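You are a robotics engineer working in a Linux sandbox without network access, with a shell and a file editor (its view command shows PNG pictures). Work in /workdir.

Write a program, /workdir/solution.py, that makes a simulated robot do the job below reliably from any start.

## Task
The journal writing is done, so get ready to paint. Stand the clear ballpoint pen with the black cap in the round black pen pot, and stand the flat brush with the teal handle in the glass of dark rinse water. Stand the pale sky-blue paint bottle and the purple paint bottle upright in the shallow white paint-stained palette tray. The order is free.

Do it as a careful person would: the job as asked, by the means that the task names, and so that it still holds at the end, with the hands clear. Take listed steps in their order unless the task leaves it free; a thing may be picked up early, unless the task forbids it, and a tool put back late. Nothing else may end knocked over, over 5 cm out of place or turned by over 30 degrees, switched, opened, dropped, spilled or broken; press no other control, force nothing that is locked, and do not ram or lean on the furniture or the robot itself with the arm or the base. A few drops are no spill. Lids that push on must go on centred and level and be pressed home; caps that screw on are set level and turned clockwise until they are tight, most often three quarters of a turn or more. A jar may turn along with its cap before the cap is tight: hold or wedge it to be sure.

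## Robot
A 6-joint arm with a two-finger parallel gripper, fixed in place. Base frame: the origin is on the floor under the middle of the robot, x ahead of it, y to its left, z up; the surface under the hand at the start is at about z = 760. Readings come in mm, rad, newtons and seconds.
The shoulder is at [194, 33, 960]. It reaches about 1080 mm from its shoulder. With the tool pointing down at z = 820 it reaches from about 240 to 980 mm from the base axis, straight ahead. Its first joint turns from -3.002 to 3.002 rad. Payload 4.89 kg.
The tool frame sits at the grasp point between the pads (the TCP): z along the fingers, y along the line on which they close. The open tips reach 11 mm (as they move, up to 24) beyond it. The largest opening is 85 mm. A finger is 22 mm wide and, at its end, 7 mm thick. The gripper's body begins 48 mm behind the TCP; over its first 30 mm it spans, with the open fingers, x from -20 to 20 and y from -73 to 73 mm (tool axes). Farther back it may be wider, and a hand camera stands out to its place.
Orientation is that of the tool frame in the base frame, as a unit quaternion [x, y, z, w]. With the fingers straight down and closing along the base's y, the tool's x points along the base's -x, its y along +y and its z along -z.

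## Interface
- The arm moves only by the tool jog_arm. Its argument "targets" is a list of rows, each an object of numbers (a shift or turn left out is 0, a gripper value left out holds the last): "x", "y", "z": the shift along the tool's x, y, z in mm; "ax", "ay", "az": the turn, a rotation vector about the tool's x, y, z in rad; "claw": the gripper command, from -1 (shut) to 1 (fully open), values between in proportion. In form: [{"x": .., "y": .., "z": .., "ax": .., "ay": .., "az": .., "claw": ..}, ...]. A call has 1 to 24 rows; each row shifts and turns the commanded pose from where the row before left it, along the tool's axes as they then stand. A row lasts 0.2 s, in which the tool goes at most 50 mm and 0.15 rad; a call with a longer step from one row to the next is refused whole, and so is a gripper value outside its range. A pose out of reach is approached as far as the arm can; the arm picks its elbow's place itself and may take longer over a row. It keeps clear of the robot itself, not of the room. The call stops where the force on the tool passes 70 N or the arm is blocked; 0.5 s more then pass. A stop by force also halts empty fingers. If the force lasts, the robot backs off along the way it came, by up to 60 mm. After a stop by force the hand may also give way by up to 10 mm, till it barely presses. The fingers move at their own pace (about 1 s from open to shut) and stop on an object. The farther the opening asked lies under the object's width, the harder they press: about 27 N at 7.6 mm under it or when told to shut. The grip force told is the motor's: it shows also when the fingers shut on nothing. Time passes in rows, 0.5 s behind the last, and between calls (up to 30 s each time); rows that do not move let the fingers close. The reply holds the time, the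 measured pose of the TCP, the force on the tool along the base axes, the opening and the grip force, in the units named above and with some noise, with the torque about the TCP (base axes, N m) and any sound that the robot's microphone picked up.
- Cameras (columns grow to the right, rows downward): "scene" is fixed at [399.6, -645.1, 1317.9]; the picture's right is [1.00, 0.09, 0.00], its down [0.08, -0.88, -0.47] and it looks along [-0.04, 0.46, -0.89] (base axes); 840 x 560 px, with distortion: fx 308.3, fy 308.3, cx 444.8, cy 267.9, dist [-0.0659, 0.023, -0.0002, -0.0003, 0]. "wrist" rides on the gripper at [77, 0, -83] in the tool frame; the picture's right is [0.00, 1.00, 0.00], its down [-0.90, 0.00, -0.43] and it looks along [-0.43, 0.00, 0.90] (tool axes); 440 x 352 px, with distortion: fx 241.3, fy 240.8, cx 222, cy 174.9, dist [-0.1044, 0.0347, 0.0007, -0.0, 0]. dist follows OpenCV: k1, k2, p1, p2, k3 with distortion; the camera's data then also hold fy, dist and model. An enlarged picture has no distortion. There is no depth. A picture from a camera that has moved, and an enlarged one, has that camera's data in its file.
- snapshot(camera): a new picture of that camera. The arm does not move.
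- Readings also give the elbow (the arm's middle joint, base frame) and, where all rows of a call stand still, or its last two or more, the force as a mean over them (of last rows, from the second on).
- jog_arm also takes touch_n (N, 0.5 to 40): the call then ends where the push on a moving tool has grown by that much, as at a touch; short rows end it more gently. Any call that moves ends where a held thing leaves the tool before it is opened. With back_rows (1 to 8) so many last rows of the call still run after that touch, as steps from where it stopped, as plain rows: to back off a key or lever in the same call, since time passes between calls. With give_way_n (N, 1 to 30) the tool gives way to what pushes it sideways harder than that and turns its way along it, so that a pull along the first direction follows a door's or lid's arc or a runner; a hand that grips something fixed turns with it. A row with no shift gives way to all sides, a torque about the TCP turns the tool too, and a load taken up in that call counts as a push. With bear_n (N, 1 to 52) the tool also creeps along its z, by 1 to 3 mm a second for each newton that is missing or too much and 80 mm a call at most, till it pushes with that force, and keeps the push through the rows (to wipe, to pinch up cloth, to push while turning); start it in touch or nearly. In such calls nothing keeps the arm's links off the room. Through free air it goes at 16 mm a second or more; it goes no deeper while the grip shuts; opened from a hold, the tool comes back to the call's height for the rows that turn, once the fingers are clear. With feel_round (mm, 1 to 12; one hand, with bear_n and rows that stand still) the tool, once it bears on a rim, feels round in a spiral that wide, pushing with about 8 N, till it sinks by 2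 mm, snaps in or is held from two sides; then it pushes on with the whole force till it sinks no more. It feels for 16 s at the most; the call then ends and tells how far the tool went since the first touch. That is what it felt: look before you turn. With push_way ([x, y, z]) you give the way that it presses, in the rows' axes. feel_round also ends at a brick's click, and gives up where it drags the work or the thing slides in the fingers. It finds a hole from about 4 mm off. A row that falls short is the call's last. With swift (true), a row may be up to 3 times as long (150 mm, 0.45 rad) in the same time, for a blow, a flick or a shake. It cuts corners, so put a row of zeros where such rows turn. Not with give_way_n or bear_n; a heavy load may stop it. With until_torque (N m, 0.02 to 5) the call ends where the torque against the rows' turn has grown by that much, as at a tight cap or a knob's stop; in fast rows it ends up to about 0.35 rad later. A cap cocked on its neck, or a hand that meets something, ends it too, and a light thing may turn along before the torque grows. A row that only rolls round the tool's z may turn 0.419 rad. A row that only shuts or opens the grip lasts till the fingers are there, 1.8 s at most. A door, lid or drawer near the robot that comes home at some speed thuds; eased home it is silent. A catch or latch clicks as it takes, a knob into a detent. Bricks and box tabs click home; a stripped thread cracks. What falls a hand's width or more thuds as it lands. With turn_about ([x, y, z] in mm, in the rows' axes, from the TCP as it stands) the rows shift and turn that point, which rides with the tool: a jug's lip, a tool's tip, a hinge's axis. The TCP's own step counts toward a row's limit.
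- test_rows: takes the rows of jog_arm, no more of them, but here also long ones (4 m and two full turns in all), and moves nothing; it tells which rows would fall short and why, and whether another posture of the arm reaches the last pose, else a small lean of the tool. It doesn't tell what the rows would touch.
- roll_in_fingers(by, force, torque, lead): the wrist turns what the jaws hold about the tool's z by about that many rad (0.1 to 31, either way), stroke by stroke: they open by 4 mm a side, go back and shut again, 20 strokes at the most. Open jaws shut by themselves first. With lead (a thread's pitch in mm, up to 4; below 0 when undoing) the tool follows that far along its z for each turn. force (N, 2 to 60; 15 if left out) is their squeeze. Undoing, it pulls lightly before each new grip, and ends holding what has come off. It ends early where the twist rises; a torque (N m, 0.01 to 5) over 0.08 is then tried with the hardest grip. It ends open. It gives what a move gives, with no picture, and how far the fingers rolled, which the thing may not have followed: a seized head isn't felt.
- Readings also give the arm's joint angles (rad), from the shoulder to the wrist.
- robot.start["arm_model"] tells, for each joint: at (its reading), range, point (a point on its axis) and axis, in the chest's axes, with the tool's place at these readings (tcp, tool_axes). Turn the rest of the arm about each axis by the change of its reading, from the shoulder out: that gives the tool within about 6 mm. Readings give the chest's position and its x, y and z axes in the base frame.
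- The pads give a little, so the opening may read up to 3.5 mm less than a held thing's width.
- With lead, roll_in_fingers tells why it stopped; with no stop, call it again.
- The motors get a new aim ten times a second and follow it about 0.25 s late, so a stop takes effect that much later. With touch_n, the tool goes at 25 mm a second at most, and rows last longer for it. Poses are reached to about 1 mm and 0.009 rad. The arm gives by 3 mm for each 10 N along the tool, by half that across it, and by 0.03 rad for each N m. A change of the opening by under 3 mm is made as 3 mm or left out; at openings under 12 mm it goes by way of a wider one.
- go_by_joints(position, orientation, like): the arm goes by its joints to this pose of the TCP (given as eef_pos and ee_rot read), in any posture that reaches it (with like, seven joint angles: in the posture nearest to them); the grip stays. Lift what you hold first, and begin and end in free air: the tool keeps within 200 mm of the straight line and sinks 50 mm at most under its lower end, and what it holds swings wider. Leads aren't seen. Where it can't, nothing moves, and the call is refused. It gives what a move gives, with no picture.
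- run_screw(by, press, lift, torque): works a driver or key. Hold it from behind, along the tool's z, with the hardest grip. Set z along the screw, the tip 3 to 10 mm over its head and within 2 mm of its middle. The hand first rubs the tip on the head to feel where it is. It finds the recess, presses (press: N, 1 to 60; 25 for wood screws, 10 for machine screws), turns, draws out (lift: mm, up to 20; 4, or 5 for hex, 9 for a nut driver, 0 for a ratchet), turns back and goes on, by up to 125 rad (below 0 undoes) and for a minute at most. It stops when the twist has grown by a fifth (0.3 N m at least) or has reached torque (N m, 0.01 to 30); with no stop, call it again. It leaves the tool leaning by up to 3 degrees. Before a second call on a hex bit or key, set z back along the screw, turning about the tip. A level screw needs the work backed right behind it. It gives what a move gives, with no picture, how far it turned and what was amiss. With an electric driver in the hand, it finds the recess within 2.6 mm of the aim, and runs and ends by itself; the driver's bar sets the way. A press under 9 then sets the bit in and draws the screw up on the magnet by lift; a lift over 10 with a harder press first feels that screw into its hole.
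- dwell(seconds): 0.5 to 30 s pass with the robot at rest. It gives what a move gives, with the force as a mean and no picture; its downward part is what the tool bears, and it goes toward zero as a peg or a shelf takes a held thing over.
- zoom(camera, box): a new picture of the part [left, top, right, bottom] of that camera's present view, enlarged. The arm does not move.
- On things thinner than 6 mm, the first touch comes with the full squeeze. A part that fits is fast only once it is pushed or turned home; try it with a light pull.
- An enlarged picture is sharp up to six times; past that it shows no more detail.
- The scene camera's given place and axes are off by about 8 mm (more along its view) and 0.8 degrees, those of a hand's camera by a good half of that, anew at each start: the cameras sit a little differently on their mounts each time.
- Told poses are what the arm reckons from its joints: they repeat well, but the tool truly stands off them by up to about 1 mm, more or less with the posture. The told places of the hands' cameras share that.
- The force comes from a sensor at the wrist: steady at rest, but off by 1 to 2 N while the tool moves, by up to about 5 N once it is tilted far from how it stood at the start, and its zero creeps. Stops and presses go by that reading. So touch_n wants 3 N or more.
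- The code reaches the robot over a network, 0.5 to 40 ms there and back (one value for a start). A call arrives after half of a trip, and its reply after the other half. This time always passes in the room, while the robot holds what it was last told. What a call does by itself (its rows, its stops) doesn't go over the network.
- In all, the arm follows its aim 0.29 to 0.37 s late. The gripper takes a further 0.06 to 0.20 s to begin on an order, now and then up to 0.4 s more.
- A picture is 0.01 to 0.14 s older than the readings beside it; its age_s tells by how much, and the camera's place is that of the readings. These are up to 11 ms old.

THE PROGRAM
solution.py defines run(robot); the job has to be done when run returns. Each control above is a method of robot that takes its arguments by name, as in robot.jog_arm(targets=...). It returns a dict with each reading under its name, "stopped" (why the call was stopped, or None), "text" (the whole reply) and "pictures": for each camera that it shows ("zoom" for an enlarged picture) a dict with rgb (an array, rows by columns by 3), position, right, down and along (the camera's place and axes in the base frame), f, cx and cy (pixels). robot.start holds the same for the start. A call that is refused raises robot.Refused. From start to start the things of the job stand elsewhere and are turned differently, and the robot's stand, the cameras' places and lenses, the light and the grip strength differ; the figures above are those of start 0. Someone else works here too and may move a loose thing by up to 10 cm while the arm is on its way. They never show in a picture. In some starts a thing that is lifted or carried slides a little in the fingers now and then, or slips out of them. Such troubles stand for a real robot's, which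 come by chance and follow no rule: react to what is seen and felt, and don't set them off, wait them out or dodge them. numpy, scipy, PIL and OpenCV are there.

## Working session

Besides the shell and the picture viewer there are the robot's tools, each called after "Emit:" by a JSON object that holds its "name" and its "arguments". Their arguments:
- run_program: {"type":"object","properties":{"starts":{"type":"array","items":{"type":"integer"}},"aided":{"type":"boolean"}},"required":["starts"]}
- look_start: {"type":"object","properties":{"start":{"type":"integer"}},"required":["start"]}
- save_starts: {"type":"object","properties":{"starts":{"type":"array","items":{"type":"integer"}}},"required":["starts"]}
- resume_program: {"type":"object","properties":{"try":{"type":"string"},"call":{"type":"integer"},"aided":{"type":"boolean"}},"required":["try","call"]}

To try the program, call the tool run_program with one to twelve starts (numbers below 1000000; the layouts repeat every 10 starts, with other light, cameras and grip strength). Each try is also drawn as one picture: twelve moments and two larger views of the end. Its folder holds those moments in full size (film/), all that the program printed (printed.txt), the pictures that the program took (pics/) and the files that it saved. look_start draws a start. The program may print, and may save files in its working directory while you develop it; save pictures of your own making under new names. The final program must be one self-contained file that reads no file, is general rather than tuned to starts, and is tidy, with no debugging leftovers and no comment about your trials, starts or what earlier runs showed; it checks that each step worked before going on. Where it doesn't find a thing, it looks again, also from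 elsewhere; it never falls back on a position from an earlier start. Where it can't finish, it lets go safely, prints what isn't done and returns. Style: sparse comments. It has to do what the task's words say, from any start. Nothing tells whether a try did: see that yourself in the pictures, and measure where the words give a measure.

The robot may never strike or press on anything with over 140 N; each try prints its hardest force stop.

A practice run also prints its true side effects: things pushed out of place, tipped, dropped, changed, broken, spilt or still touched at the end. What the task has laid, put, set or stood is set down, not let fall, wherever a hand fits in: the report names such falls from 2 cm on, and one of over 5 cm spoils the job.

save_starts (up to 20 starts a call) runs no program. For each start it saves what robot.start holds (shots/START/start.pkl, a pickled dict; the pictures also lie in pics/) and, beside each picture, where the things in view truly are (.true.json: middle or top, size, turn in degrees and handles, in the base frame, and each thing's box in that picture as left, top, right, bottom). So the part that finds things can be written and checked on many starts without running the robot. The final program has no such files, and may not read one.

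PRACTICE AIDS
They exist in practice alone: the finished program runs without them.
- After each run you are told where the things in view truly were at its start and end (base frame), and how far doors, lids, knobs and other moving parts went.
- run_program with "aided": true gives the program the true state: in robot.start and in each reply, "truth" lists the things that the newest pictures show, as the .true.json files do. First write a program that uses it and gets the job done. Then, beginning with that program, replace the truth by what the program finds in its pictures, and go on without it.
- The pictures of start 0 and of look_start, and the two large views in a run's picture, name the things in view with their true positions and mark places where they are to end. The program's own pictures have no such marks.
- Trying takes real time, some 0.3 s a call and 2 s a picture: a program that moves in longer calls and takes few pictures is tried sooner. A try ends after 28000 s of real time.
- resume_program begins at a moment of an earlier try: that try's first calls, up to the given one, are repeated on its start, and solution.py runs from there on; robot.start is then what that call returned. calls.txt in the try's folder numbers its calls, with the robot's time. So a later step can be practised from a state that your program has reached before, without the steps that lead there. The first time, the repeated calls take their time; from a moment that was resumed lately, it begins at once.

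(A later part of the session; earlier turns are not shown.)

```bash
cd /workdir; wc -l dev/*.py; cat solution.py; cat dev/devrun.py; cat dev/job.py
```

```text
  145 dev/aided.py
  176 dev/arm.py
  145 dev/arm_old.py
   53 dev/calib.py
  122 dev/collect.py
   17 dev/data.py
   54 dev/devrun.py
   71 dev/ev.py
   18 dev/ev2.py
  178 dev/eyes.py
  307 dev/find.py
  223 dev/job.py
   63 dev/kin.py
   15 dev/mont.py
   24 dev/simple.py
   15 dev/vd.py
   58 dev/view.py
 1684 total
import sys; sys.path.insert(0,'/workdir/dev')
from devrun import run
"""Development harness: logs what the program does, and keeps its pictures."""
import job, eyes, arm as armmod, numpy as np, pickle, cv2, time, traceback
def install(ns):
    f=open('log.txt','w'); t0=time.time(); S={'n':0,'data':[]}
    def say(*a): print(*a,file=f,flush=True)
    def fmt(v):
        if isinstance(v,np.ndarray): return str((np.r_[v[:3].round(1),np.degrees(v[3:]).round(1)] if v.shape==(5,) else v.round(1)).tolist()) if v.size<7 else '..'
        if isinstance(v,(tuple,list)): return '('+' '.join(fmt(x) for x in v[:4])+')'
        if isinstance(v,(float,np.floating)): return f'{v:.2f}'
        if isinstance(v,(str,int,bool,np.bool_,type(None))): return str(v)
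        return '_'
    def trace(cls,name,pre=False):
        g=getattr(cls,name)
        def h(self,*a,**k):
            if pre: say('>>',name,fmt(a))
            try: r=g(self,*a,**k)
            except Exception as e: say('  !!',name,fmt(a),repr(e)); raise
            say('  ',name,fmt(a),'->',fmt(r)); return r
        setattr(cls,name,h)
    A,E,J=ns['Arm'],ns['Eyes'],ns['Job']
    for n in ('examine','locate'): trace(E,n)
    for n in ('pick','stand_bottle','stand_stick','is_home','put_back'): trace(J,n,True)
    g=A.follow
    def follow(self,poses,width=None,**o):
        try: return g(self,poses,width,**o)
        finally:
            r=self.reply
            if len(poses)>1 or width is not None or r['stopped']:
                say(f"      t={r['t']:.1f} p={np.round(r['eef_pos'],1).tolist()} a={np.degrees(ns['angles_of'](self.R)[:2]).round().tolist()} w={r['width']} F={r['contact_force']} {(r['stopped'] or '').replace('the force on the tool changed by as much as was asked','TOUCH').split('; the commanded')[0]} {r.get('sound','')}")
            if 'truth' in r: S['truth']=r['truth']
    A.follow=follow
    gs=E.shoot
    def shoot(self):
        v=gs(self); S['n']+=1; say(f"      #{S['n']-1} real {time.time()-t0:.0f}s",self.mount.correction[:3].round(1) if len(self.mount.marks)<23 and S['n']<24 else '')
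        S['data'].append(dict(rgb=cv2.imencode('.png',v.rgb)[1],lens=v.lens,axes=v.axes,position=v.position,free=np.packbits(v.free))); return v
    E.shoot=shoot
    gr=ns['Model'].refine
    gf=E.follow_up
    def fu(self,name,least,*a):
        out=[]
        def refine(m,v,p): r=gr(m,v,p); out.append(r); return r
        ns['Model'].refine=refine
        try: r=gf(self,name,least,*a)
        finally: ns['Model'].refine=gr
        say('   follow_up',name,fmt(out[-1]) if out else '','ok' if r is not None else 'LOST'); return r
    E.follow_up=fu
    gfl=ns['rate_flanks']
    def fl(*a): r=gfl(*a); say('   flanks',round(float(r.max()),2)); return r
    ns['rate_flanks']=fl
    return S
def run(robot):
    ns=vars(job); ns['Model']=eyes.Model; S=install(ns)
    try: job.run(robot)
    finally: pickle.dump(S['data'],open('views.pkl','wb'))
from eyes import *

HOMES = {'blue': 'tray', 'purple': 'tray', 'brush': 'glass', 'pen': 'pot'}
WORDING = {'blue': 'the sky-blue bottle is not standing in the tray', 'purple': 'the purple bottle is not standing in the tray',
           'brush': 'the brush is not standing in the glass', 'pen': 'the pen is not standing in the pot'}
LEAN = np.radians(31)

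Stick = namedtuple('Stick', 'tip length radius grips floor rest rate flanks')
STICKS = {'brush': Stick(100, 200, 10, (120, 112, 130, 142, 154), DESK + 9, 30, rate_leaning_brush, (34, range(30, 46, 3))),
          'pen': Stick(72, 165, 6, (131, 124, 138, 145), DESK + 6, 32, rate_leaning_pen, (40, range(3, 40, 5)))}


class Job:
    def __init__(self, robot):
        self.arm = Arm(robot)
        self.eyes = Eyes(robot, self.arm)

    def grasps(self, name, pose):
        """Ways to take a thing: stops (above, near, there), tool axes, costs and the opening."""
        if name in PAINTS and upright(pose):
            yaw, tilt = grid(circle(72), np.radians([0, 10, 20, 30, 40]))
            R = tool_axes(yaw, tilt)
            return pose[:3] - 28.5 * UP - column(95, 62, 0) * R[:, None, :, 2], R, np.abs(tilt - 0.2), 52
        u = heading(pose[3])
        if name in PAINTS:
            turn, tilt = grid(np.radians([0, -6, 6, -12, 12]), np.radians([-45, -52]))
            R = tool_axes(pose[3] + turn, tilt)
            there = pose[:3] + 11 * u - 12 * R[..., 2]
            return there[:, None] + column(110, 55, 0) * UP, R, 3 * np.abs(turn) - tilt, 58
        stick = STICKS[name]
        grip, turn, tilt = grid(stick.grips, np.radians([0, -4, 4, -8, 8, -13, 13]), np.radians([0, -10, 10, 20]))
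        R = tool_axes(pose[3] + np.pi + turn, tilt)
        there = pose[:3] + (stick.tip - grip)[:, None] * u - 20 * R[..., 2]
        there[:, 2] = pose[2] - 5 + TIP_REACH * np.cos(tilt) + 11 * np.abs(np.sin(tilt))
        cost = np.abs(grip - stick.grips[0]) / 40 + 3 * np.abs(turn) + 8 * np.abs(tilt)
        return there[:, None] + column(95, 32, 0) * UP, R, cost, 30

    def close_in(self, name):
        """Brings the open fingers just short of the thing, checking that it is still there; returns the grasp point."""
        arm, eyes = self.arm, self.eyes
        for _ in range(4):
            pose, _ = eyes.locate(name)
            stops, R, cost, opening = self.grasps(name, pose)
            i = arm.go_best(stops, R, cost, eyes.posts(without=name), opening, want=7)
            seen = eyes.follow_up(name, 0.5)
            if seen is None:
                continue
            eyes.known[name] = seen
            stops, R = (v[i] for v in self.grasps(name, seen)[:2])
            a0, a1 = angles_of(arm.R), angles_of(R)
            arm.follow(line(arm.p, a0, stops[0], a0 + wrap(a1 - a0)), width=opening)
            if arm.shift(stops[1], 5, touch_n=5) and eyes.follow_up(name, 0.42) is not None:
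                return stops[2]
            arm.shift(stops[0])
        raise Trouble(f'the hand could not get at the {name}')

    def pick(self, name):
        arm = self.arm
        there = self.close_in(name)
        pose, back = self.eyes.known[name], unit(arm.p - there)
        tilt = angles_of(arm.R)[1]
        if upright(pose):
            reached = arm.shift(there, 5, touch_n=5)
            end, along, length, radius, widths = pose[:3] - 88.5 * UP, UP, 99, 19, (29, 39)
        else:
            reached = arm.shift(there + 14 * UP, 4, touch_n=4) and arm.shift(there - 12 * UP, 1.5, touch_n=4)
            arm.shift(arm.p + (5 if name in PAINTS else 0.7) * UP)
            reached = arm.p[2] < there[2] + 35
            middle = pose[:3] + (arm.p[2] - there[2]) * UP
            if name in PAINTS:
                along, length, radius, widths = heading(pose[3]), 99, 19, (29, 39)
                end, tilt = middle - 44 * along, tilt + TURN / 4
            else:
                stick = STICKS[name]
                along, length, radius, widths = -heading(pose[3]), stick.length, stick.radius, (5.5, 15)
                end, tilt = middle - stick.tip * along, tilt + TURN / 4 - LEAN
        opening = arm.width
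        if reached:
            arm.stay(0)
        if not reached or not widths[0] < arm.width < widths[1]:
            arm.stay(opening)
            arm.shift(arm.p + 70 * back)
            raise Trouble(f'the fingers missed the {name}')
        end, along = arm.R.T @ (end - arm.p) * [1, 0, 1], unit(arm.R.T @ along * [1, 0, 1])
        balls = [(*(end + s * along), radius) for s in np.arange(radius / 2, length, radius / 2)]
        arm.load = Load(name, end, balls, 0.6 * widths[0], tilt, (arm.p, arm.R))
        arm.shift(arm.p + 60 * UP, 15)

    def release(self, opening):
        arm = self.arm
        arm.load = None
        arm.stay(opening)
        arm.shift(arm.p - 65 * arm.R[:, 2], 20)

    def stand_bottle(self, name):
        arm, eyes, load = self.arm, self.eyes, self.arm.load
        for _ in range(4):
            tray, _ = eyes.locate('tray')
            posts = eyes.posts()
            yaw, along, across = grid(circle(36), (-38, 38, -60, 60, 0), (0, -20, 20))
            R = tool_axes(yaw, load.tilt)
            foot = tray[:3] + along[:, None] * heading(tray[3]) + across[:, None] * heading(tray[3] + TURN / 4) - 13 * UP
            there = foot - R @ load.end
            free = clearance(foot[:, None] + 25 * UP, 17.5, [post for post in posts if post[3] > DESK + 25])
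            cost = np.abs(np.abs(along) - 38) / 25 + np.abs(across) / 25 + np.maximum(35 - free, 0) / 4
            stops = np.stack([there + 115 * UP, there + 60 * UP, there, there - 65 * R[..., 2]], 1)
            i = arm.go_best(stops, R, cost, posts, 55, want=25)
            if arm.shift(there[i] + 28 * UP, 5, touch_n=5):
                seen = eyes.follow_up('tray', 0.5)
                if seen is not None and not arm.shift(there[i] - 20 * UP, 2.5, touch_n=4) and arm.p[2] < there[i, 2] + 11:
                    eyes.known[name] = np.r_[foot[i] + 88.5 * UP, 0, TURN / 4]
                    return self.release(55)
            arm.shift(stops[i, 0])
        raise Trouble('there was no sure place in the tray')

    def stand_stick(self, name):
        arm, eyes, load, stick = self.arm, self.eyes, self.arm.load, STICKS[name]
        doubted = None
        for _ in range(4):
            cup, _ = eyes.locate(HOMES[name])
            confirmed = doubted is not None and apart(doubted, cup) < 6
            yaw, depth = circle(36), cup[2] - stick.floor
            R = tool_axes(yaw, load.tilt)
            over = cup[:3] - R @ load.end
            there = over - depth * UP - np.array([heading(a) for a in yaw]) * depth * np.tan(LEAN) / 2
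            stops = np.stack([over + 25 * UP, over, there, there - 65 * R[..., 2]], 1)
            i = arm.go_best(stops, R, 0, eyes.posts(), 30)
            if arm.shift(over[i] - 8 * UP, 5, touch_n=4) and arm.shift(there[i] + 18 * UP, 5, touch_n=4):
                offsets = np.pad(grid(range(-4, 5, 2), range(-4, 5, 2)).T, ((0, 0), (0, 3)))
                if rate_flanks(eyes.shoot(), cup + offsets, *stick.flanks).max() > 0.8 or confirmed:
                    if not arm.shift(there[i] - 16 * UP, 1.5, touch_n=3):
                        arm.shift(arm.p + 1.5 * UP)
                    eyes.known.pop(name)
                    eyes.leaning[name] = np.r_[arm.p + arm.R @ load.end + stick.tip * (np.cos(LEAN) * UP + np.sin(LEAN) * heading(yaw[i])),
                                               yaw[i] + np.pi, LEAN - TURN / 4]
                    return self.release(32)
                doubted = cup
            arm.shift(over[i])
            arm.shift(stops[i, 0])
        raise Trouble(f'the {name} would not go into the {HOMES[name]}')

    def put_back(self):
        """Sets the load down again where it was taken up."""
        arm = self.arm
        p, R = arm.load.origin
        try:
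            arm.go_best((p + column(70, 0) * UP)[None], R[None], 0, self.eyes.posts(), arm.width)
        except Dropped:
            return
        except Trouble:
            p = np.r_[arm.p[:2], DESK]
        arm.shift(p - 15 * UP, 4, touch_n=4)
        self.release(arm.width + 20)

    def leans_in_cup(self, name):
        eyes, stick = self.eyes, STICKS[name]
        cup, view = eyes.locate(HOMES[name])
        x, y, side = grid(range(-40, 41, 4), range(-40, 41, 4), circle(90))
        rim = np.c_[np.cos(side), np.sin(side), 0 * side]
        tip = np.c_[x, y, np.full(len(x), stick.floor - cup[2])]
        fits = (np.hypot(x, y) < stick.rest + 8) & (np.sum(tip * rim, 1) < -20)
        u = unit(tip - stick.rest * rim)[fits]
        poses = np.c_[cup[:3] + tip[fits] - stick.tip * u, np.arctan2(u[:, 1], u[:, 0]), np.arcsin(u[:, 2])]
        scores = [stick.rate(view, poses)]
        for _ in range(2):
            if len(scores) == 1 and scores[0].max() < 0.3 and name not in eyes.leaning:
                break
            scores.append(stick.rate(eyes.look_at(cup, angles_of(self.arm.R)[0] + 1.6, 0.3), poses))
            agreed = np.sort(scores, 0)[-2]
            if agreed.max() > 0.42:
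                eyes.leaning[name] = poses[agreed.argmax()]
                return True
        if eyes.leaning.pop(name, None) is not None:
            eyes.known[name] = np.r_[cup[:2], DESK, 0, 0]
        return False

    def is_home(self, name):
        if name in STICKS:
            return self.leans_in_cup(name)
        tray, _ = self.eyes.locate('tray')
        pose, _ = self.eyes.locate(name)
        along, across = (abs((pose - tray)[:3] @ heading(tray[3] + turn)) for turn in (0, TURN / 4))
        return upright(pose) and along < 96 and across < 46

    def bring_home(self, name):
        """Looks whether the thing is where it belongs and takes it there if not; returns (done, had to be moved)."""
        arm, moved = self.arm, False
        for attempt in range(5):
            try:
                if self.is_home(name):
                    return True, moved
                if attempt == 4:
                    break
                moved = True
                self.pick(name)
                (self.stand_stick if name in STICKS else self.stand_bottle)(name)
            except Dropped as trouble:
                print(f'{trouble}; looking for it')
                self.eyes.known[name] = np.r_[arm.p[:2], DESK, 0, 0]
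            except Trouble as trouble:
                print(trouble)
                if arm.load:
                    self.put_back()
        return False, moved

    def work(self):
        self.eyes.begin()
        for name in ('pot', 'glass'):
            try:
                self.eyes.locate(name)
            except Trouble as trouble:
                print(trouble)
        for _ in range(3):
            results = {name: self.bring_home(name) for name in HOMES}
            self.undone = [name for name, (done, _) in results.items() if not done]
            if not any(moved for _, moved in results.values()):
                break


def run(robot):
    job = Job(robot)
    job.work()
    print(job.undone)
```

```bash
cd /workdir; cat dev/kin.py dev/arm.py dev/view.py
```

```text
import numpy as np
from scipy.spatial.transform import Rotation as Rot

UP = np.array([0.0, 0.0, 1.0])


def unit(v):
    v = np.asarray(v, float)
    return v / np.maximum(np.linalg.norm(v, axis=-1, keepdims=True), 1e-9)


def wrap(a):
    return (a + np.pi) % (2 * np.pi) - np.pi


def heading(a):
    return np.array([np.cos(a), np.sin(a), 0.0])


def tool_axes(yaw, tilt=0.0, roll=0.0):
    """Fingers down, hand camera opposite to yaw; a positive tilt swings the fingers toward yaw."""
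    angles = np.stack(np.broadcast_arrays(yaw, np.pi - np.asarray(tilt), roll), -1)
    return Rot.from_euler('ZYX', angles).as_matrix()


class Chain:
    """Closed-form inverse kinematics, elbow up."""

    def __init__(self, start):
        model = start['arm_model']
        used = [i for i, axis in enumerate(model['axis']) if np.any(axis)]
        pts = np.array(model['point'])[used]
        n = np.array(model['axis'])[used[1]]
        flat = lambda v: np.linalg.norm(v - (v @ n) * n)
        self.base = pts[0] + start['chest position']
        self.limits = np.array(model['range'])[used]
        self.upper, self.fore = flat(pts[2] - pts[1]), flat(pts[3] - pts[2])
        self.offset = (pts[4] - pts[0]) @ n
        self.link = abs((pts[5] - pts[4]) @ np.array(model['axis'])[used[4]])
        self.hand = (np.array(model['tcp']) - pts[4]) @ np.array(model['axis'])[used[5]]

    def solve(self, p, R):
        """Joint angles, the least room to a limit (rad), and points of the wrist, for arrays of poses."""
        tx, tz = R[..., 0], R[..., 2]
        dot = lambda a, b: np.sum(a * b, -1)
        c = p - self.hand * tz - self.base
        rho = np.maximum(np.hypot(c[..., 0], c[..., 1]), 1.0)
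        q1 = np.arctan2(c[..., 1], c[..., 0]) - np.arcsin(np.minimum(self.offset / rho, 1))
        out = np.stack([np.cos(q1), np.sin(q1), 0 * q1], -1)
        n = np.cross(UP, out)
        q5 = np.arccos(np.clip(dot(tz, n), -1, 1))
        pitch = np.arctan2(-dot(tz, out), -tz[..., 2])
        w = out * np.cos(pitch)[..., None] - UP * np.sin(pitch)[..., None]
        knee = c - self.link * w
        r, h = dot(knee, out), knee[..., 2]
        bend = (r * r + h * h - self.upper ** 2 - self.fore ** 2) / (2 * self.upper * self.fore)
        q3 = np.arccos(np.clip(bend, -1, 1))
        q2 = np.arctan2(r, h) - np.arctan2(self.fore * np.sin(q3), self.upper + self.fore * np.cos(q3))
        q6 = np.arctan2(dot(tx, np.cross(w, tz)), -dot(tx, w))
        q = np.stack([q1, q2, q3, q2 + q3 - pitch, q5, q6], -1)
        room = np.minimum(q - self.limits[:, 0], self.limits[:, 1] - q).min(-1)
        room = np.minimum.reduce([room, q3 - 0.25, np.sin(q5) - 0.3, (r - 130) / 300, (rho - self.offset - 70) / 300])
        return q, room, np.stack([c, knee, knee - self.offset * n], -2) + self.base
from kin import *
import itertools
from collections import namedtuple

DESK = 760.0
FULL_OPEN = 85.0
TIP_REACH = 24.0


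class Trouble(Exception):
    pass


class Dropped(Trouble):
    pass


# What the hand holds: its lower end and its outline in tool axes, the hand's tilt that stands it, and where it came from.
Load = namedtuple('Load', 'name end balls least_width tilt origin')


def grid(*axes):
    return np.array(list(itertools.product(*axes)), float).T


def hand_balls(width):
    """The hand as balls: rows of x, y, z and radius in tool axes, the bulky ones last."""
    h = width / 2
    tips = [(x, s * (h + 5), z, 6.5) for x in (-5, 5) for s in (-1, 1) for z in (17, 2)]
    links = [(x, s * y, z, r) for s in (-1, 1) for x, y, z, r in (
        (6, h + 12, -18, 11), (-6, h + 12, -18, 11), (0, 0.6 * h + 30, -45, 17),
        (0, 0.25 * h + 47, -75, 18), (0, 16, -72, 23))]
    rest = [(0, 0, -125, 42), (0, 0, -180, 42), (82, 0, -100, 24), (-44, 0, -100, 24)]
    return np.array(tips + links + rest, float)


def clearance(points, radii, posts):
    """Least gap between balls (..., n, 3) and upright posts given as (x, y, radius, top)."""
    gap = np.full(points.shape[:-1], 1e3)
    for x, y, radius, top in posts:
        side, over = np.hypot(points[..., 0] - x, points[..., 1] - y) - radius, points[..., 2] - top
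        gap = np.minimum(gap, np.hypot(np.maximum(side, 0), np.maximum(over, 0)) + np.minimum(np.maximum(side, over), 0))
    return (gap - radii).min(-1)


def angles_of(R):
    """Yaw, tilt and roll of tool_axes."""
    yaw, pitch, roll = Rot.from_matrix(R @ tool_axes(0.0).T).as_euler('ZYX')
    return np.array([yaw, -pitch, -roll])


def row_between(p0, R0, p1, R1):
    step = np.r_[R0.T @ (p1 - p0), Rot.from_matrix(R0.T @ R1).as_rotvec()]
    return dict(zip(('x', 'y', 'z', 'ax', 'ay', 'az'), step.tolist()))


def line(p0, a0, p1, a1, step=45.0):
    turn = np.linalg.norm(a1 - a0) + 0.3 * min(abs(a1[0] - a0[0]), abs(a1[2] - a0[2]))
    n = int(np.ceil(max(np.linalg.norm(p1 - p0) / step, turn / min(0.14, step / 200), 1)))
    s = np.arange(1, n + 1)[:, None] / n
    return list(zip(p0 + s * (p1 - p0), tool_axes(*(a0 + s * (a1 - a0)).T)))


class Arm:
    def __init__(self, robot):
        self.robot = robot
        self.chain = Chain(robot.start)
        self.reply = robot.start
        self.p, self.R = self.measured()
        self.load = None

    def measured(self):
        return np.array(self.reply['eef_pos'], float), Rot.from_quat(self.reply['ee_rot']).as_matrix()

    @property
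    def width(self):
        return self.reply['width']

    def follow(self, poses, width=None, **options):
        """Runs through the poses, one per row; returns whether it got through them all."""
        for first in range(0, len(poses), 24):
            rows = []
            for p, R in poses[first:first + 24]:
                rows.append(row_between(self.p, self.R, p, R))
                if width is not None:
                    rows[-1]['claw'] = float(np.clip(2 * width / FULL_OPEN - 1, -1, 1))
                self.p, self.R = p, R
            try:
                self.reply = self.robot.jog_arm(targets=rows, **options)
            except self.robot.Refused as refusal:
                self.p, self.R = self.measured()
                raise Trouble(f'a move was refused: {refusal}')
            p, R = self.measured()
            off = np.linalg.norm(p - self.p) > 6 or Rot.from_matrix(R.T @ self.R).magnitude() > 0.05
            stopped = off or self.reply['stopped']
            if stopped:
                self.p, self.R = p, R
            if self.load and self.width < self.load.least_width:
                name, self.load = self.load.name, None
                raise Dropped(f'the {name} slipped out of the fingers')
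            if stopped:
                return False
        return True

    def shift(self, to, step=25.0, **options):
        a = angles_of(self.R)
        return self.follow(line(self.p, a, np.asarray(to, float), a, step), **options)

    def stay(self, width=None):
        self.follow([(self.p, self.R)], width=width)

    def allows(self, poses):
        """Whether the arm can run through the poses in its posture without meeting the robot's body."""
        p, R = map(np.array, zip((self.p, self.R), *poses))
        q, room, _ = self.chain.solve(p, R)
        if room[1:].min() < min(room[0], 0) - 0.02 or np.abs(np.diff(q, axis=0)).max() > 0.6:
            return False
        if np.abs(q[:, 0]).max() < 1.5 and q[:, 1].min() > 0:
            return True
        picks = np.unique(np.linspace(0, len(poses), 25).round().astype(int))
        rows = [row_between(p[i], R[i], p[j], R[j]) for i, j in zip(picks, picks[1:])]
        try:
            return 'would fall short' not in self.robot.test_rows(targets=rows)
        except self.robot.Refused:
            return False

    def easy_reach(self, p):
        out = (p - self.chain.base) * [1, 1, 0]
        return p + unit(out) * (np.clip(np.linalg.norm(out), 450, 700) - np.linalg.norm(out))

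    def height_over(self, posts, *axes):
        """The height of the TCP at which hand and load pass over everything, at any of these axes."""
        balls = np.array([*hand_balls(self.width), *(self.load.balls if self.load else ())])
        hang = max((balls[:, 3] - balls[:, :3] @ R[2]).max() for R in axes)
        return max([DESK + 105] + [post[3] for post in posts]) + 15 + hang

    def route(self, stops, R, posts):
        """Poses that lead over the posts to the first stop, turning whichever way the wrist allows."""
        p, step = stops[0], 30 if self.load else 45
        a0, a1 = angles_of(self.R), angles_of(R)
        turn = wrap(a1[0] - a0[0])
        onward = [pose for A, B in zip(stops, stops[1:]) for pose in line(A, a1, B, a1)]
        nearby = np.linalg.norm(p - self.p) < 15 and np.abs(wrap(a1 - a0)).max() < 0.1
        height = 0 if nearby else self.height_over(posts, self.R, R, tool_axes(0.0))
        top0, top1 = (np.array([v[0], v[1], max(v[2], height)]) for v in (self.p, p))
        cut = unit((top1 - top0) * [1, 1, 0]) * min(70, np.linalg.norm(top1 - top0) / 3)
        for slant, via in ((0, ()), (0, (0.5,)), (1, ()), (1, (0.25, 0.5, 0.75))):
            for way in (turn, turn - np.sign(turn) * 2 * np.pi):
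                a1[0] = a0[0] + way
                middle = [(self.easy_reach(top0 + s * (top1 - top0)), np.array([a0[0] + s * way, 0, 0])) for s in via]
                corners = [(self.p, a0), (top0 + slant * cut, a0), *middle, (top1 - slant * cut, a1), (p, a1)]
                poses = [pose for A, B in zip(corners, corners[1:]) if np.abs(np.r_[A[0] - B[0], A[1] - B[1]]).max() > 1e-3
                         for pose in line(*A, *B, step)] or [(p, R)]
                if self.allows(poses + onward):
                    return poses
        return None

    def go_best(self, stops, R, cost, posts, width, want=15.0):
        """Of candidate moves, stops (n, m, 3) at axes R (n, 3, 3), goes to the start of the best; returns its index."""
        axes = np.broadcast_to(R[:, None], stops.shape + (3,))
        q, room, wrist = self.chain.solve(stops, axes)
        balls = hand_balls(width)
        centres = np.concatenate([stops[..., None, :] + np.einsum('...ij,kj->...ki', axes, balls[:, :3]), wrist], -2)
        radii = np.r_[balls[:, 3], [65] * 3]
        gap = np.minimum(clearance(centres, radii, posts), (centres[..., -7:, 2] - radii[-7:]).min(-1) - DESK - 30).min(1)
        room = np.where(np.ptp(q[..., 5], axis=1) > 2, -1, room.min(1))
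        strain = 0.1 * np.abs(q[:, 0] - self.chain.solve(self.p, self.R)[0]).max(-1)
        strain += 12 * np.maximum(np.abs(q[..., 0]).max(1) - 1.8, 0) + 3 * np.maximum(-q[..., 1].min(1) - 0.25, 0)
        merit = 3 * np.minimum(gap / want, 1) + 6 * np.minimum(room, 0.3) - strain - cost
        for i in [i for i in np.argsort(-merit) if room[i] > 0.02 and gap[i] > -6][:25]:
            poses = self.route(stops[i], R[i], posts)
            if poses:
                if not self.follow(poses, width=None if self.load else FULL_OPEN):
                    raise Trouble('the arm was stopped on its way')
                return i
        raise Trouble('there is no way for the arm')
from arm import *
import cv2


def hand_outline(width):
    """Balls (x, y, z, radius in tool axes) that cover what the hand hides from its camera."""
    h = width / 2
    end = TIP_REACH - 13 * (width / FULL_OPEN) ** 2.5
    pads = [(x, s * (h + 4), end - back, 6) for s in (-1, 1) for x in (-7, 0, 7) for back in range(3, 40, 5)]
    links = [(x, s * y, z, r) for s in (-1, 1) for x, y, z, r in (
        (5, h + 9, end - 42, 13), (5, h + 15, end - 52, 16), (5, 0.6 * h + 30, -50, 20), (5, 0.5 * h + 12, -55, 16))]
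    return pads + links + [(3, y, -71, 27) for y in (-18, 0, 18)]


class View:
    """An undistorted picture of the hand camera, its colours as log brightness, redness and yellowness."""

    def __init__(self, picture, pose, width, load=()):
        pad = 24
        h, w = picture['rgb'].shape[:2]
        lens = np.array([[picture['f'], 0, picture['cx']], [0, picture.get('fy', picture['f']), picture['cy']], [0, 0, 1]])
        self.lens = lens + [[0, 0, pad], [0, 0, pad], [0, 0, 0]]
        u, v = cv2.initUndistortRectifyMap(lens, np.array(picture.get('dist', np.zeros(5)), float), None, self.lens,
                                           (w + 2 * pad, h + 2 * pad), cv2.CV_32FC1)
        self.inside = (u > 0) & (u < w - 1) & (v > 0) & (v < h - 1)
        rgb = cv2.remap(picture['rgb'], u, v, cv2.INTER_CUBIC, borderMode=cv2.BORDER_REPLICATE)
        self.rgb = rgb
        r, g, b = np.log(cv2.GaussianBlur(rgb.astype(np.float32), (0, 0), 0.7) + 8).transpose(2, 0, 1)
        self.whole = np.dstack([(r + g + b) / 3, r - g, g - b])
        self.told = np.array([picture[k] for k in ('right', 'down', 'along')]), np.array(picture['position'])
        self.pose, self.hidden = pose, np.array([*hand_outline(width), *load])
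        self.remount(np.zeros(6))

    def remount(self, mount):
        """Applies a correction (shift, turn) to the told place of the camera."""
        axes, position = self.told
        self.axes = Rot.from_rotvec(mount[3:]).as_matrix() @ axes
        self.position = position + mount[:3] @ axes
        h, w = self.inside.shape
        rays = self.rays(np.stack(np.meshgrid(np.arange(0, w, 4) + 1.5, np.arange(0, h, 4) + 1.5), -1)) @ self.axes
        balls = self.pose[0] + self.hidden[:, :3] @ self.pose[1].T - self.position
        clear = (rays @ balls.T < np.sqrt(np.maximum(np.sum(balls ** 2, 1) - self.hidden[:, 3] ** 2, 0))).all(-1)
        self.free = self.inside & (cv2.resize(clear.astype(np.float32), (w, h)) > 0.8)
        self.colours = np.where(self.free[..., None], self.whole, np.float32('nan'))

    def rays(self, pixels):
        """Directions in the camera's axes."""
        return unit(np.concatenate([pixels, np.ones_like(pixels[..., :1])], -1) @ np.linalg.inv(self.lens).T)

    def project(self, points):
        q = (points - self.position).reshape(-1, 3).astype(np.float32) @ (self.lens @ self.axes).T.astype(np.float32)
        return (q[:, :2] / np.maximum(q[:, 2:], 1)).reshape(*points.shape[:-1], 2)

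    def sample(self, points):
        """Colours at points in the room, channel first; NaN where out of sight."""
        pixels = self.project(points).reshape(len(points), -1, 2)
        colours = cv2.remap(self.colours, pixels, None, cv2.INTER_LINEAR, borderValue=(np.nan,) * 3)
        return np.moveaxis(colours, -1, 0).reshape(3, *points.shape[:-1])
```

```bash
cd /workdir; cat dev/eyes.py dev/calib.py
```

```text
from find import *
from calib import Mount

CAMERA = np.array([77.0, 0.0, -83.0])
SURE = {'tray': 0.8, 'glass': 0.62, 'pot': 0.62, 'brush': 0.8, 'pen': 0.85, 'blue': 0.7, 'purple': 0.7, 'pink': 0.7}
LIKELY = {'tray': 0.72, 'glass': 0.54, 'pot': 0.54, 'brush': 0.62, 'pen': 0.6, 'blue': 0.55, 'purple': 0.55}
RADII = {'glass': 39, 'pot': 41, 'blue': 17.5, 'purple': 17.5, 'pink': 17.5}


def apart(a, b):
    return np.linalg.norm(a[:2] - b[:2])


def upright(pose):
    return pose[4] > 1


def models_of(name):
    return [MODELS[key] for key in (name, 'lying ' + name) if key in MODELS]


class Eyes:
    """Finds things with the hand camera and keeps track of where they were last seen."""

    def __init__(self, robot, arm):
        self.robot, self.arm = robot, arm
        self.mount = Mount()
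        self.known, self.leaning, self.overview = {}, {}, []

    def posts(self, without=None):
        posts = []
        for name, pose in self.known.items():
            if name == without or (self.arm.load and name == self.arm.load.name):
                continue
            u, w = heading(pose[3]), heading(pose[3] + TURN / 4)
            if name == 'tray':
                rim = [a * u + s * 66 * w for s in (-1, 1) for a in range(-112, 113, 14)]
                rim += [s * 116 * u + a * w for s in (-1, 1) for a in range(-56, 57, 14)]
                posts += [(*(pose[:3] + at)[:2], 3, pose[2] + 1) for at in rim]
            elif name in RADII and upright(pose):
                posts.append((*pose[:2], RADII[name], pose[2] + (10.5 if name in PAINTS else 1)))
            elif name in PAINTS:
                posts += [(*(pose[:3] + a * u)[:2], 17.5, pose[2] + 18) for a in (-30, -10, 15, 40)]
        for pose in self.leaning.values():
            posts += [(x, y, 12, z + 8) for x, y, z in pose[:3] - column(25, 50, 75, 100) * axis_of(pose)]
        return posts

    def shoot(self):
        self.arm.stay()
        picture = self.robot.snapshot(camera='wrist')['pictures']['wrist']
        view = View(picture, self.arm.measured(), self.arm.width, self.arm.load.balls if self.arm.load else ())
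        if len(self.mount.marks) < 22 and not self.arm.load:
            self.mount.add(view)
            self.mount.solve()
        view.remount(self.mount.correction)
        return view

    def look_at(self, spot, yaw=None, slant=0.0, distance=305.0):
        """A picture with the spot in its clear part, from straight above or as near to the slant as the arm allows."""
        load, posts = self.arm.load, self.posts()
        tilts = load.tilt + np.array([-0.4, -0.2, 0]) if load and load.name in PAINTS else np.radians(np.arange(-38, 45, 8))
        yaws, tilts, sides = grid(circle(24), tilts, (-0.3, 0.3) if load else (0,))
        R = tool_axes(yaws, tilts)
        sight = np.einsum('nij,nj->ni', R, unit(np.c_[np.full(len(R), -0.25), sides, np.ones(len(R))]))
        level = {tilt: self.arm.height_over(posts, tool_axes(0.0, tilt)) for tilt in set(tilts)}
        lowest = np.array([level[tilt] for tilt in tilts]) + (R @ CAMERA)[:, 2] - spot[2]
        stops = spot[:3] - R @ CAMERA + sight * (np.maximum(DESK + distance - spot[2], lowest) / sight[:, 2])[:, None]
        cost = 4 * np.abs(tilts + 0.245 - slant) + (0 if yaw is None else 1.5 * np.abs(wrap(yaws - yaw)))
        self.arm.go_best(stops[:, None], R, cost, posts, self.arm.width if load else FULL_OPEN)
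        return self.shoot()

    def sweep(self, shift=0.0):
        """Pictures of all that lies within reach."""
        views = []
        inner = [(az, 400, -0.05) for az in (-85, -45, -5, 35, 75)]
        outer = [(az, 770, 0.2) for az in (70, 42, 14, -14, -42, -70)]
        for az, radius, slant in inner + outer:
            az = np.radians(az) + shift
            spot = self.arm.chain.base * [1, 1, 0] + radius * heading(az) + DESK * UP
            try:
                views.append(self.look_at(spot, az, slant, 440))
            except Dropped:
                raise
            except Trouble:
                continue
        return views

    def begin(self):
        """Surveys the desk, then pictures its busiest part from all sides to settle the camera's mount."""
        self.overview = self.sweep()
        if not self.mount.points:
            return
        points = np.array(self.mount.points)
        crowd = (np.linalg.norm(points[:, None, :2] - points[:, :2], axis=-1) < 120).sum(1)
        spot = self.arm.easy_reach(np.r_[points[crowd.argmax(), :2], DESK])
        yaw = angles_of(self.arm.R)[0]
        for turn, slant in ((0, 0.3), (1.6, 0.0), (3.1, 0.3), (4.7, 0.0)):
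            self.look_at(spot, yaw + turn, slant, 280)
        for view in self.overview:
            view.remount(self.mount.correction)

    def sightings(self, name, view, middle=None, reach=None, most=1):
        if middle is None:
            reach = view.position[2] - DESK
            middle = view.position + 0.5 * reach * view.axes[2]
        found = [f for model in models_of(name) for f in model.search(view, middle, reach, most)]
        return sorted(found, key=lambda f: -f[0])

    def note_neighbours(self, view, spot):
        for name in RADII:
            for score, pose in MODELS[name].search(view, spot, 220):
                if score > SURE[name] + 0.05:
                    self.known[name] = pose

    def examine(self, name, spot):
        """Looks closely at a place, if need be again from other sides; returns the best (score, pose, view)."""
        best, yaw = (0.0, None, None), None
        for slant in (0.0, 0.0, 0.3, -0.25):
            view = self.look_at(spot, yaw, slant)
            self.note_neighbours(view, spot)
            found = self.sightings(name, view, spot, 170)
            if not found or found[0][0] < 0.42:
                if yaw is not None:
                    break
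            else:
                score, pose = found[0]
                centred, spot = apart(pose, spot) < 50, pose
                if not centred:
                    continue
                best = max(best, (score, pose, view), key=lambda b: b[0])
                if score > SURE[name]:
                    break
            yaw = angles_of(self.arm.R)[0] + 1.6
        return best

    def leads(self, name):
        """Ever wider guesses at where a thing is, as batches of places."""
        def ranked(views):
            found = [f for view in views for f in self.sightings(name, view, most=2)]
            return [pose for score, pose in sorted(found, key=lambda f: -f[0]) if score > 0.35]

        if name in self.known:
            last = self.known[name]
            yield [last]
            yaw = angles_of(self.arm.R)[0]
            yield ranked([self.look_at(self.arm.easy_reach(last), yaw + turn, 0, 450) for turn in (0, np.pi)])
        else:
            yield ranked(self.overview)
        for shift in (0.25, 0.0):
            yield ranked(self.sweep(shift))

    def locate(self, name):
        """Finds a thing anew; returns its pose and the picture that shows it."""
        best = (0.0, None, None)
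        for batch, places in enumerate(self.leads(name)):
            tried = []
            for place in places:
                if len(tried) < 4 and best[0] < SURE[name] and all(apart(place, other) > 45 for other in tried):
                    tried.append(place)
                    try:
                        best = max(best, self.examine(name, place), key=lambda b: b[0])
                    except Dropped:
                        raise
                    except Trouble:
                        continue
            expected = batch == 0 and name in self.known and best[0] and apart(best[1], places[0]) < 10
            if best[0] > (LIKELY if batch or expected else SURE)[name]:
                self.known[name] = best[1]
                return best[1:]
        self.known.pop(name, None)
        raise Trouble(f'the {name} was not found')

    def follow_up(self, name, least):
        """From where the hand is: the thing's pose if it is still about where it was, else None."""
        pose = self.known[name]
        model = models_of(name)[name in PAINTS and not upright(pose)]
        score, now = model.refine(self.shoot(), pose)
        return now if score > least and apart(now, pose) < 14 else None
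from view import *
from scipy.optimize import least_squares


def ray_pass(origin_a, a, origin_b, b):
    """For pairs of rays: the angle by which they miss each other, and the point where they come nearest."""
    gap, normal = origin_b - origin_a, np.cross(a, b)
    size = np.maximum(np.sum(normal ** 2, -1), 1e-6)
    s, t = (np.sum(np.cross(gap, v) * normal, -1) / size for v in (b, a))
    return np.sum(gap * unit(normal), -1) / np.maximum(np.hypot(s, t), 1), origin_a + s[:, None] * a


class Mount:
    """Works out how the hand camera truly sits from features that two pictures share."""
    SPREAD = np.array([4, 4, 4, 0.006, 0.006, 0.006])

    def __init__(self):
        self.correction = np.zeros(6)
        self.marks, self.pairs, self.points = [], [], []

    def add(self, view):
        grey = cv2.normalize(view.whole[..., 0], None, 0, 255, cv2.NORM_MINMAX, cv2.CV_8U)
        mask = cv2.erode(view.free.astype(np.uint8), np.ones((13, 13)))
        keys, looks = cv2.SIFT_create(700, contrastThreshold=0.02).detectAndCompute(grey, mask)
        if len(keys) < 10:
            return
        rays = view.rays(np.array([key.pt for key in keys]) - 0.25)
        axes, at = view.told
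        for (old_axes, old_at), old_rays, old_looks in self.marks:
            matches = cv2.BFMatcher().knnMatch(looks, old_looks, k=2)
            found = [(m.queryIdx, m.trainIdx) for m, n in matches if m.distance < 0.8 * n.distance]
            i, j = np.array(found, int).reshape(-1, 2).T
            a, b = rays[i] @ axes, old_rays[j] @ old_axes
            miss, point = ray_pass(at, a, old_at, b)
            good = (np.abs(miss) < 0.06) & (np.abs(point[:, 2] - DESK - 30) < 90) & (np.sum(a * b, 1) < 0.99)
            if good.sum() >= 5:
                picks = np.flatnonzero(good)[::1 + good.sum() // 40]
                self.pairs += [[(*axes, at, rays[i[k]]), (*old_axes, old_at, old_rays[j[k]])] for k in picks]
                self.points += list(point[picks])
        self.marks.append((view.told, rays, looks))

    def solve(self):
        if len(self.pairs) < 30:
            return
        sides = np.array(self.pairs).transpose(1, 0, 2, 3)

        def errors(scaled):
            shift, turn = np.split(scaled * self.SPREAD, 2)
            lines = [v for s in sides for v in (
                s[:, 3] + shift @ s[:, :3], np.einsum('ni,nij->nj', Rot.from_rotvec(-turn).apply(s[:, 4]), s[:, :3]))]
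            return np.r_[0.5 * scaled, ray_pass(*lines)[0] / 0.003]

        self.correction = least_squares(errors, self.correction / self.SPREAD, loss='soft_l1').x * self.SPREAD
```

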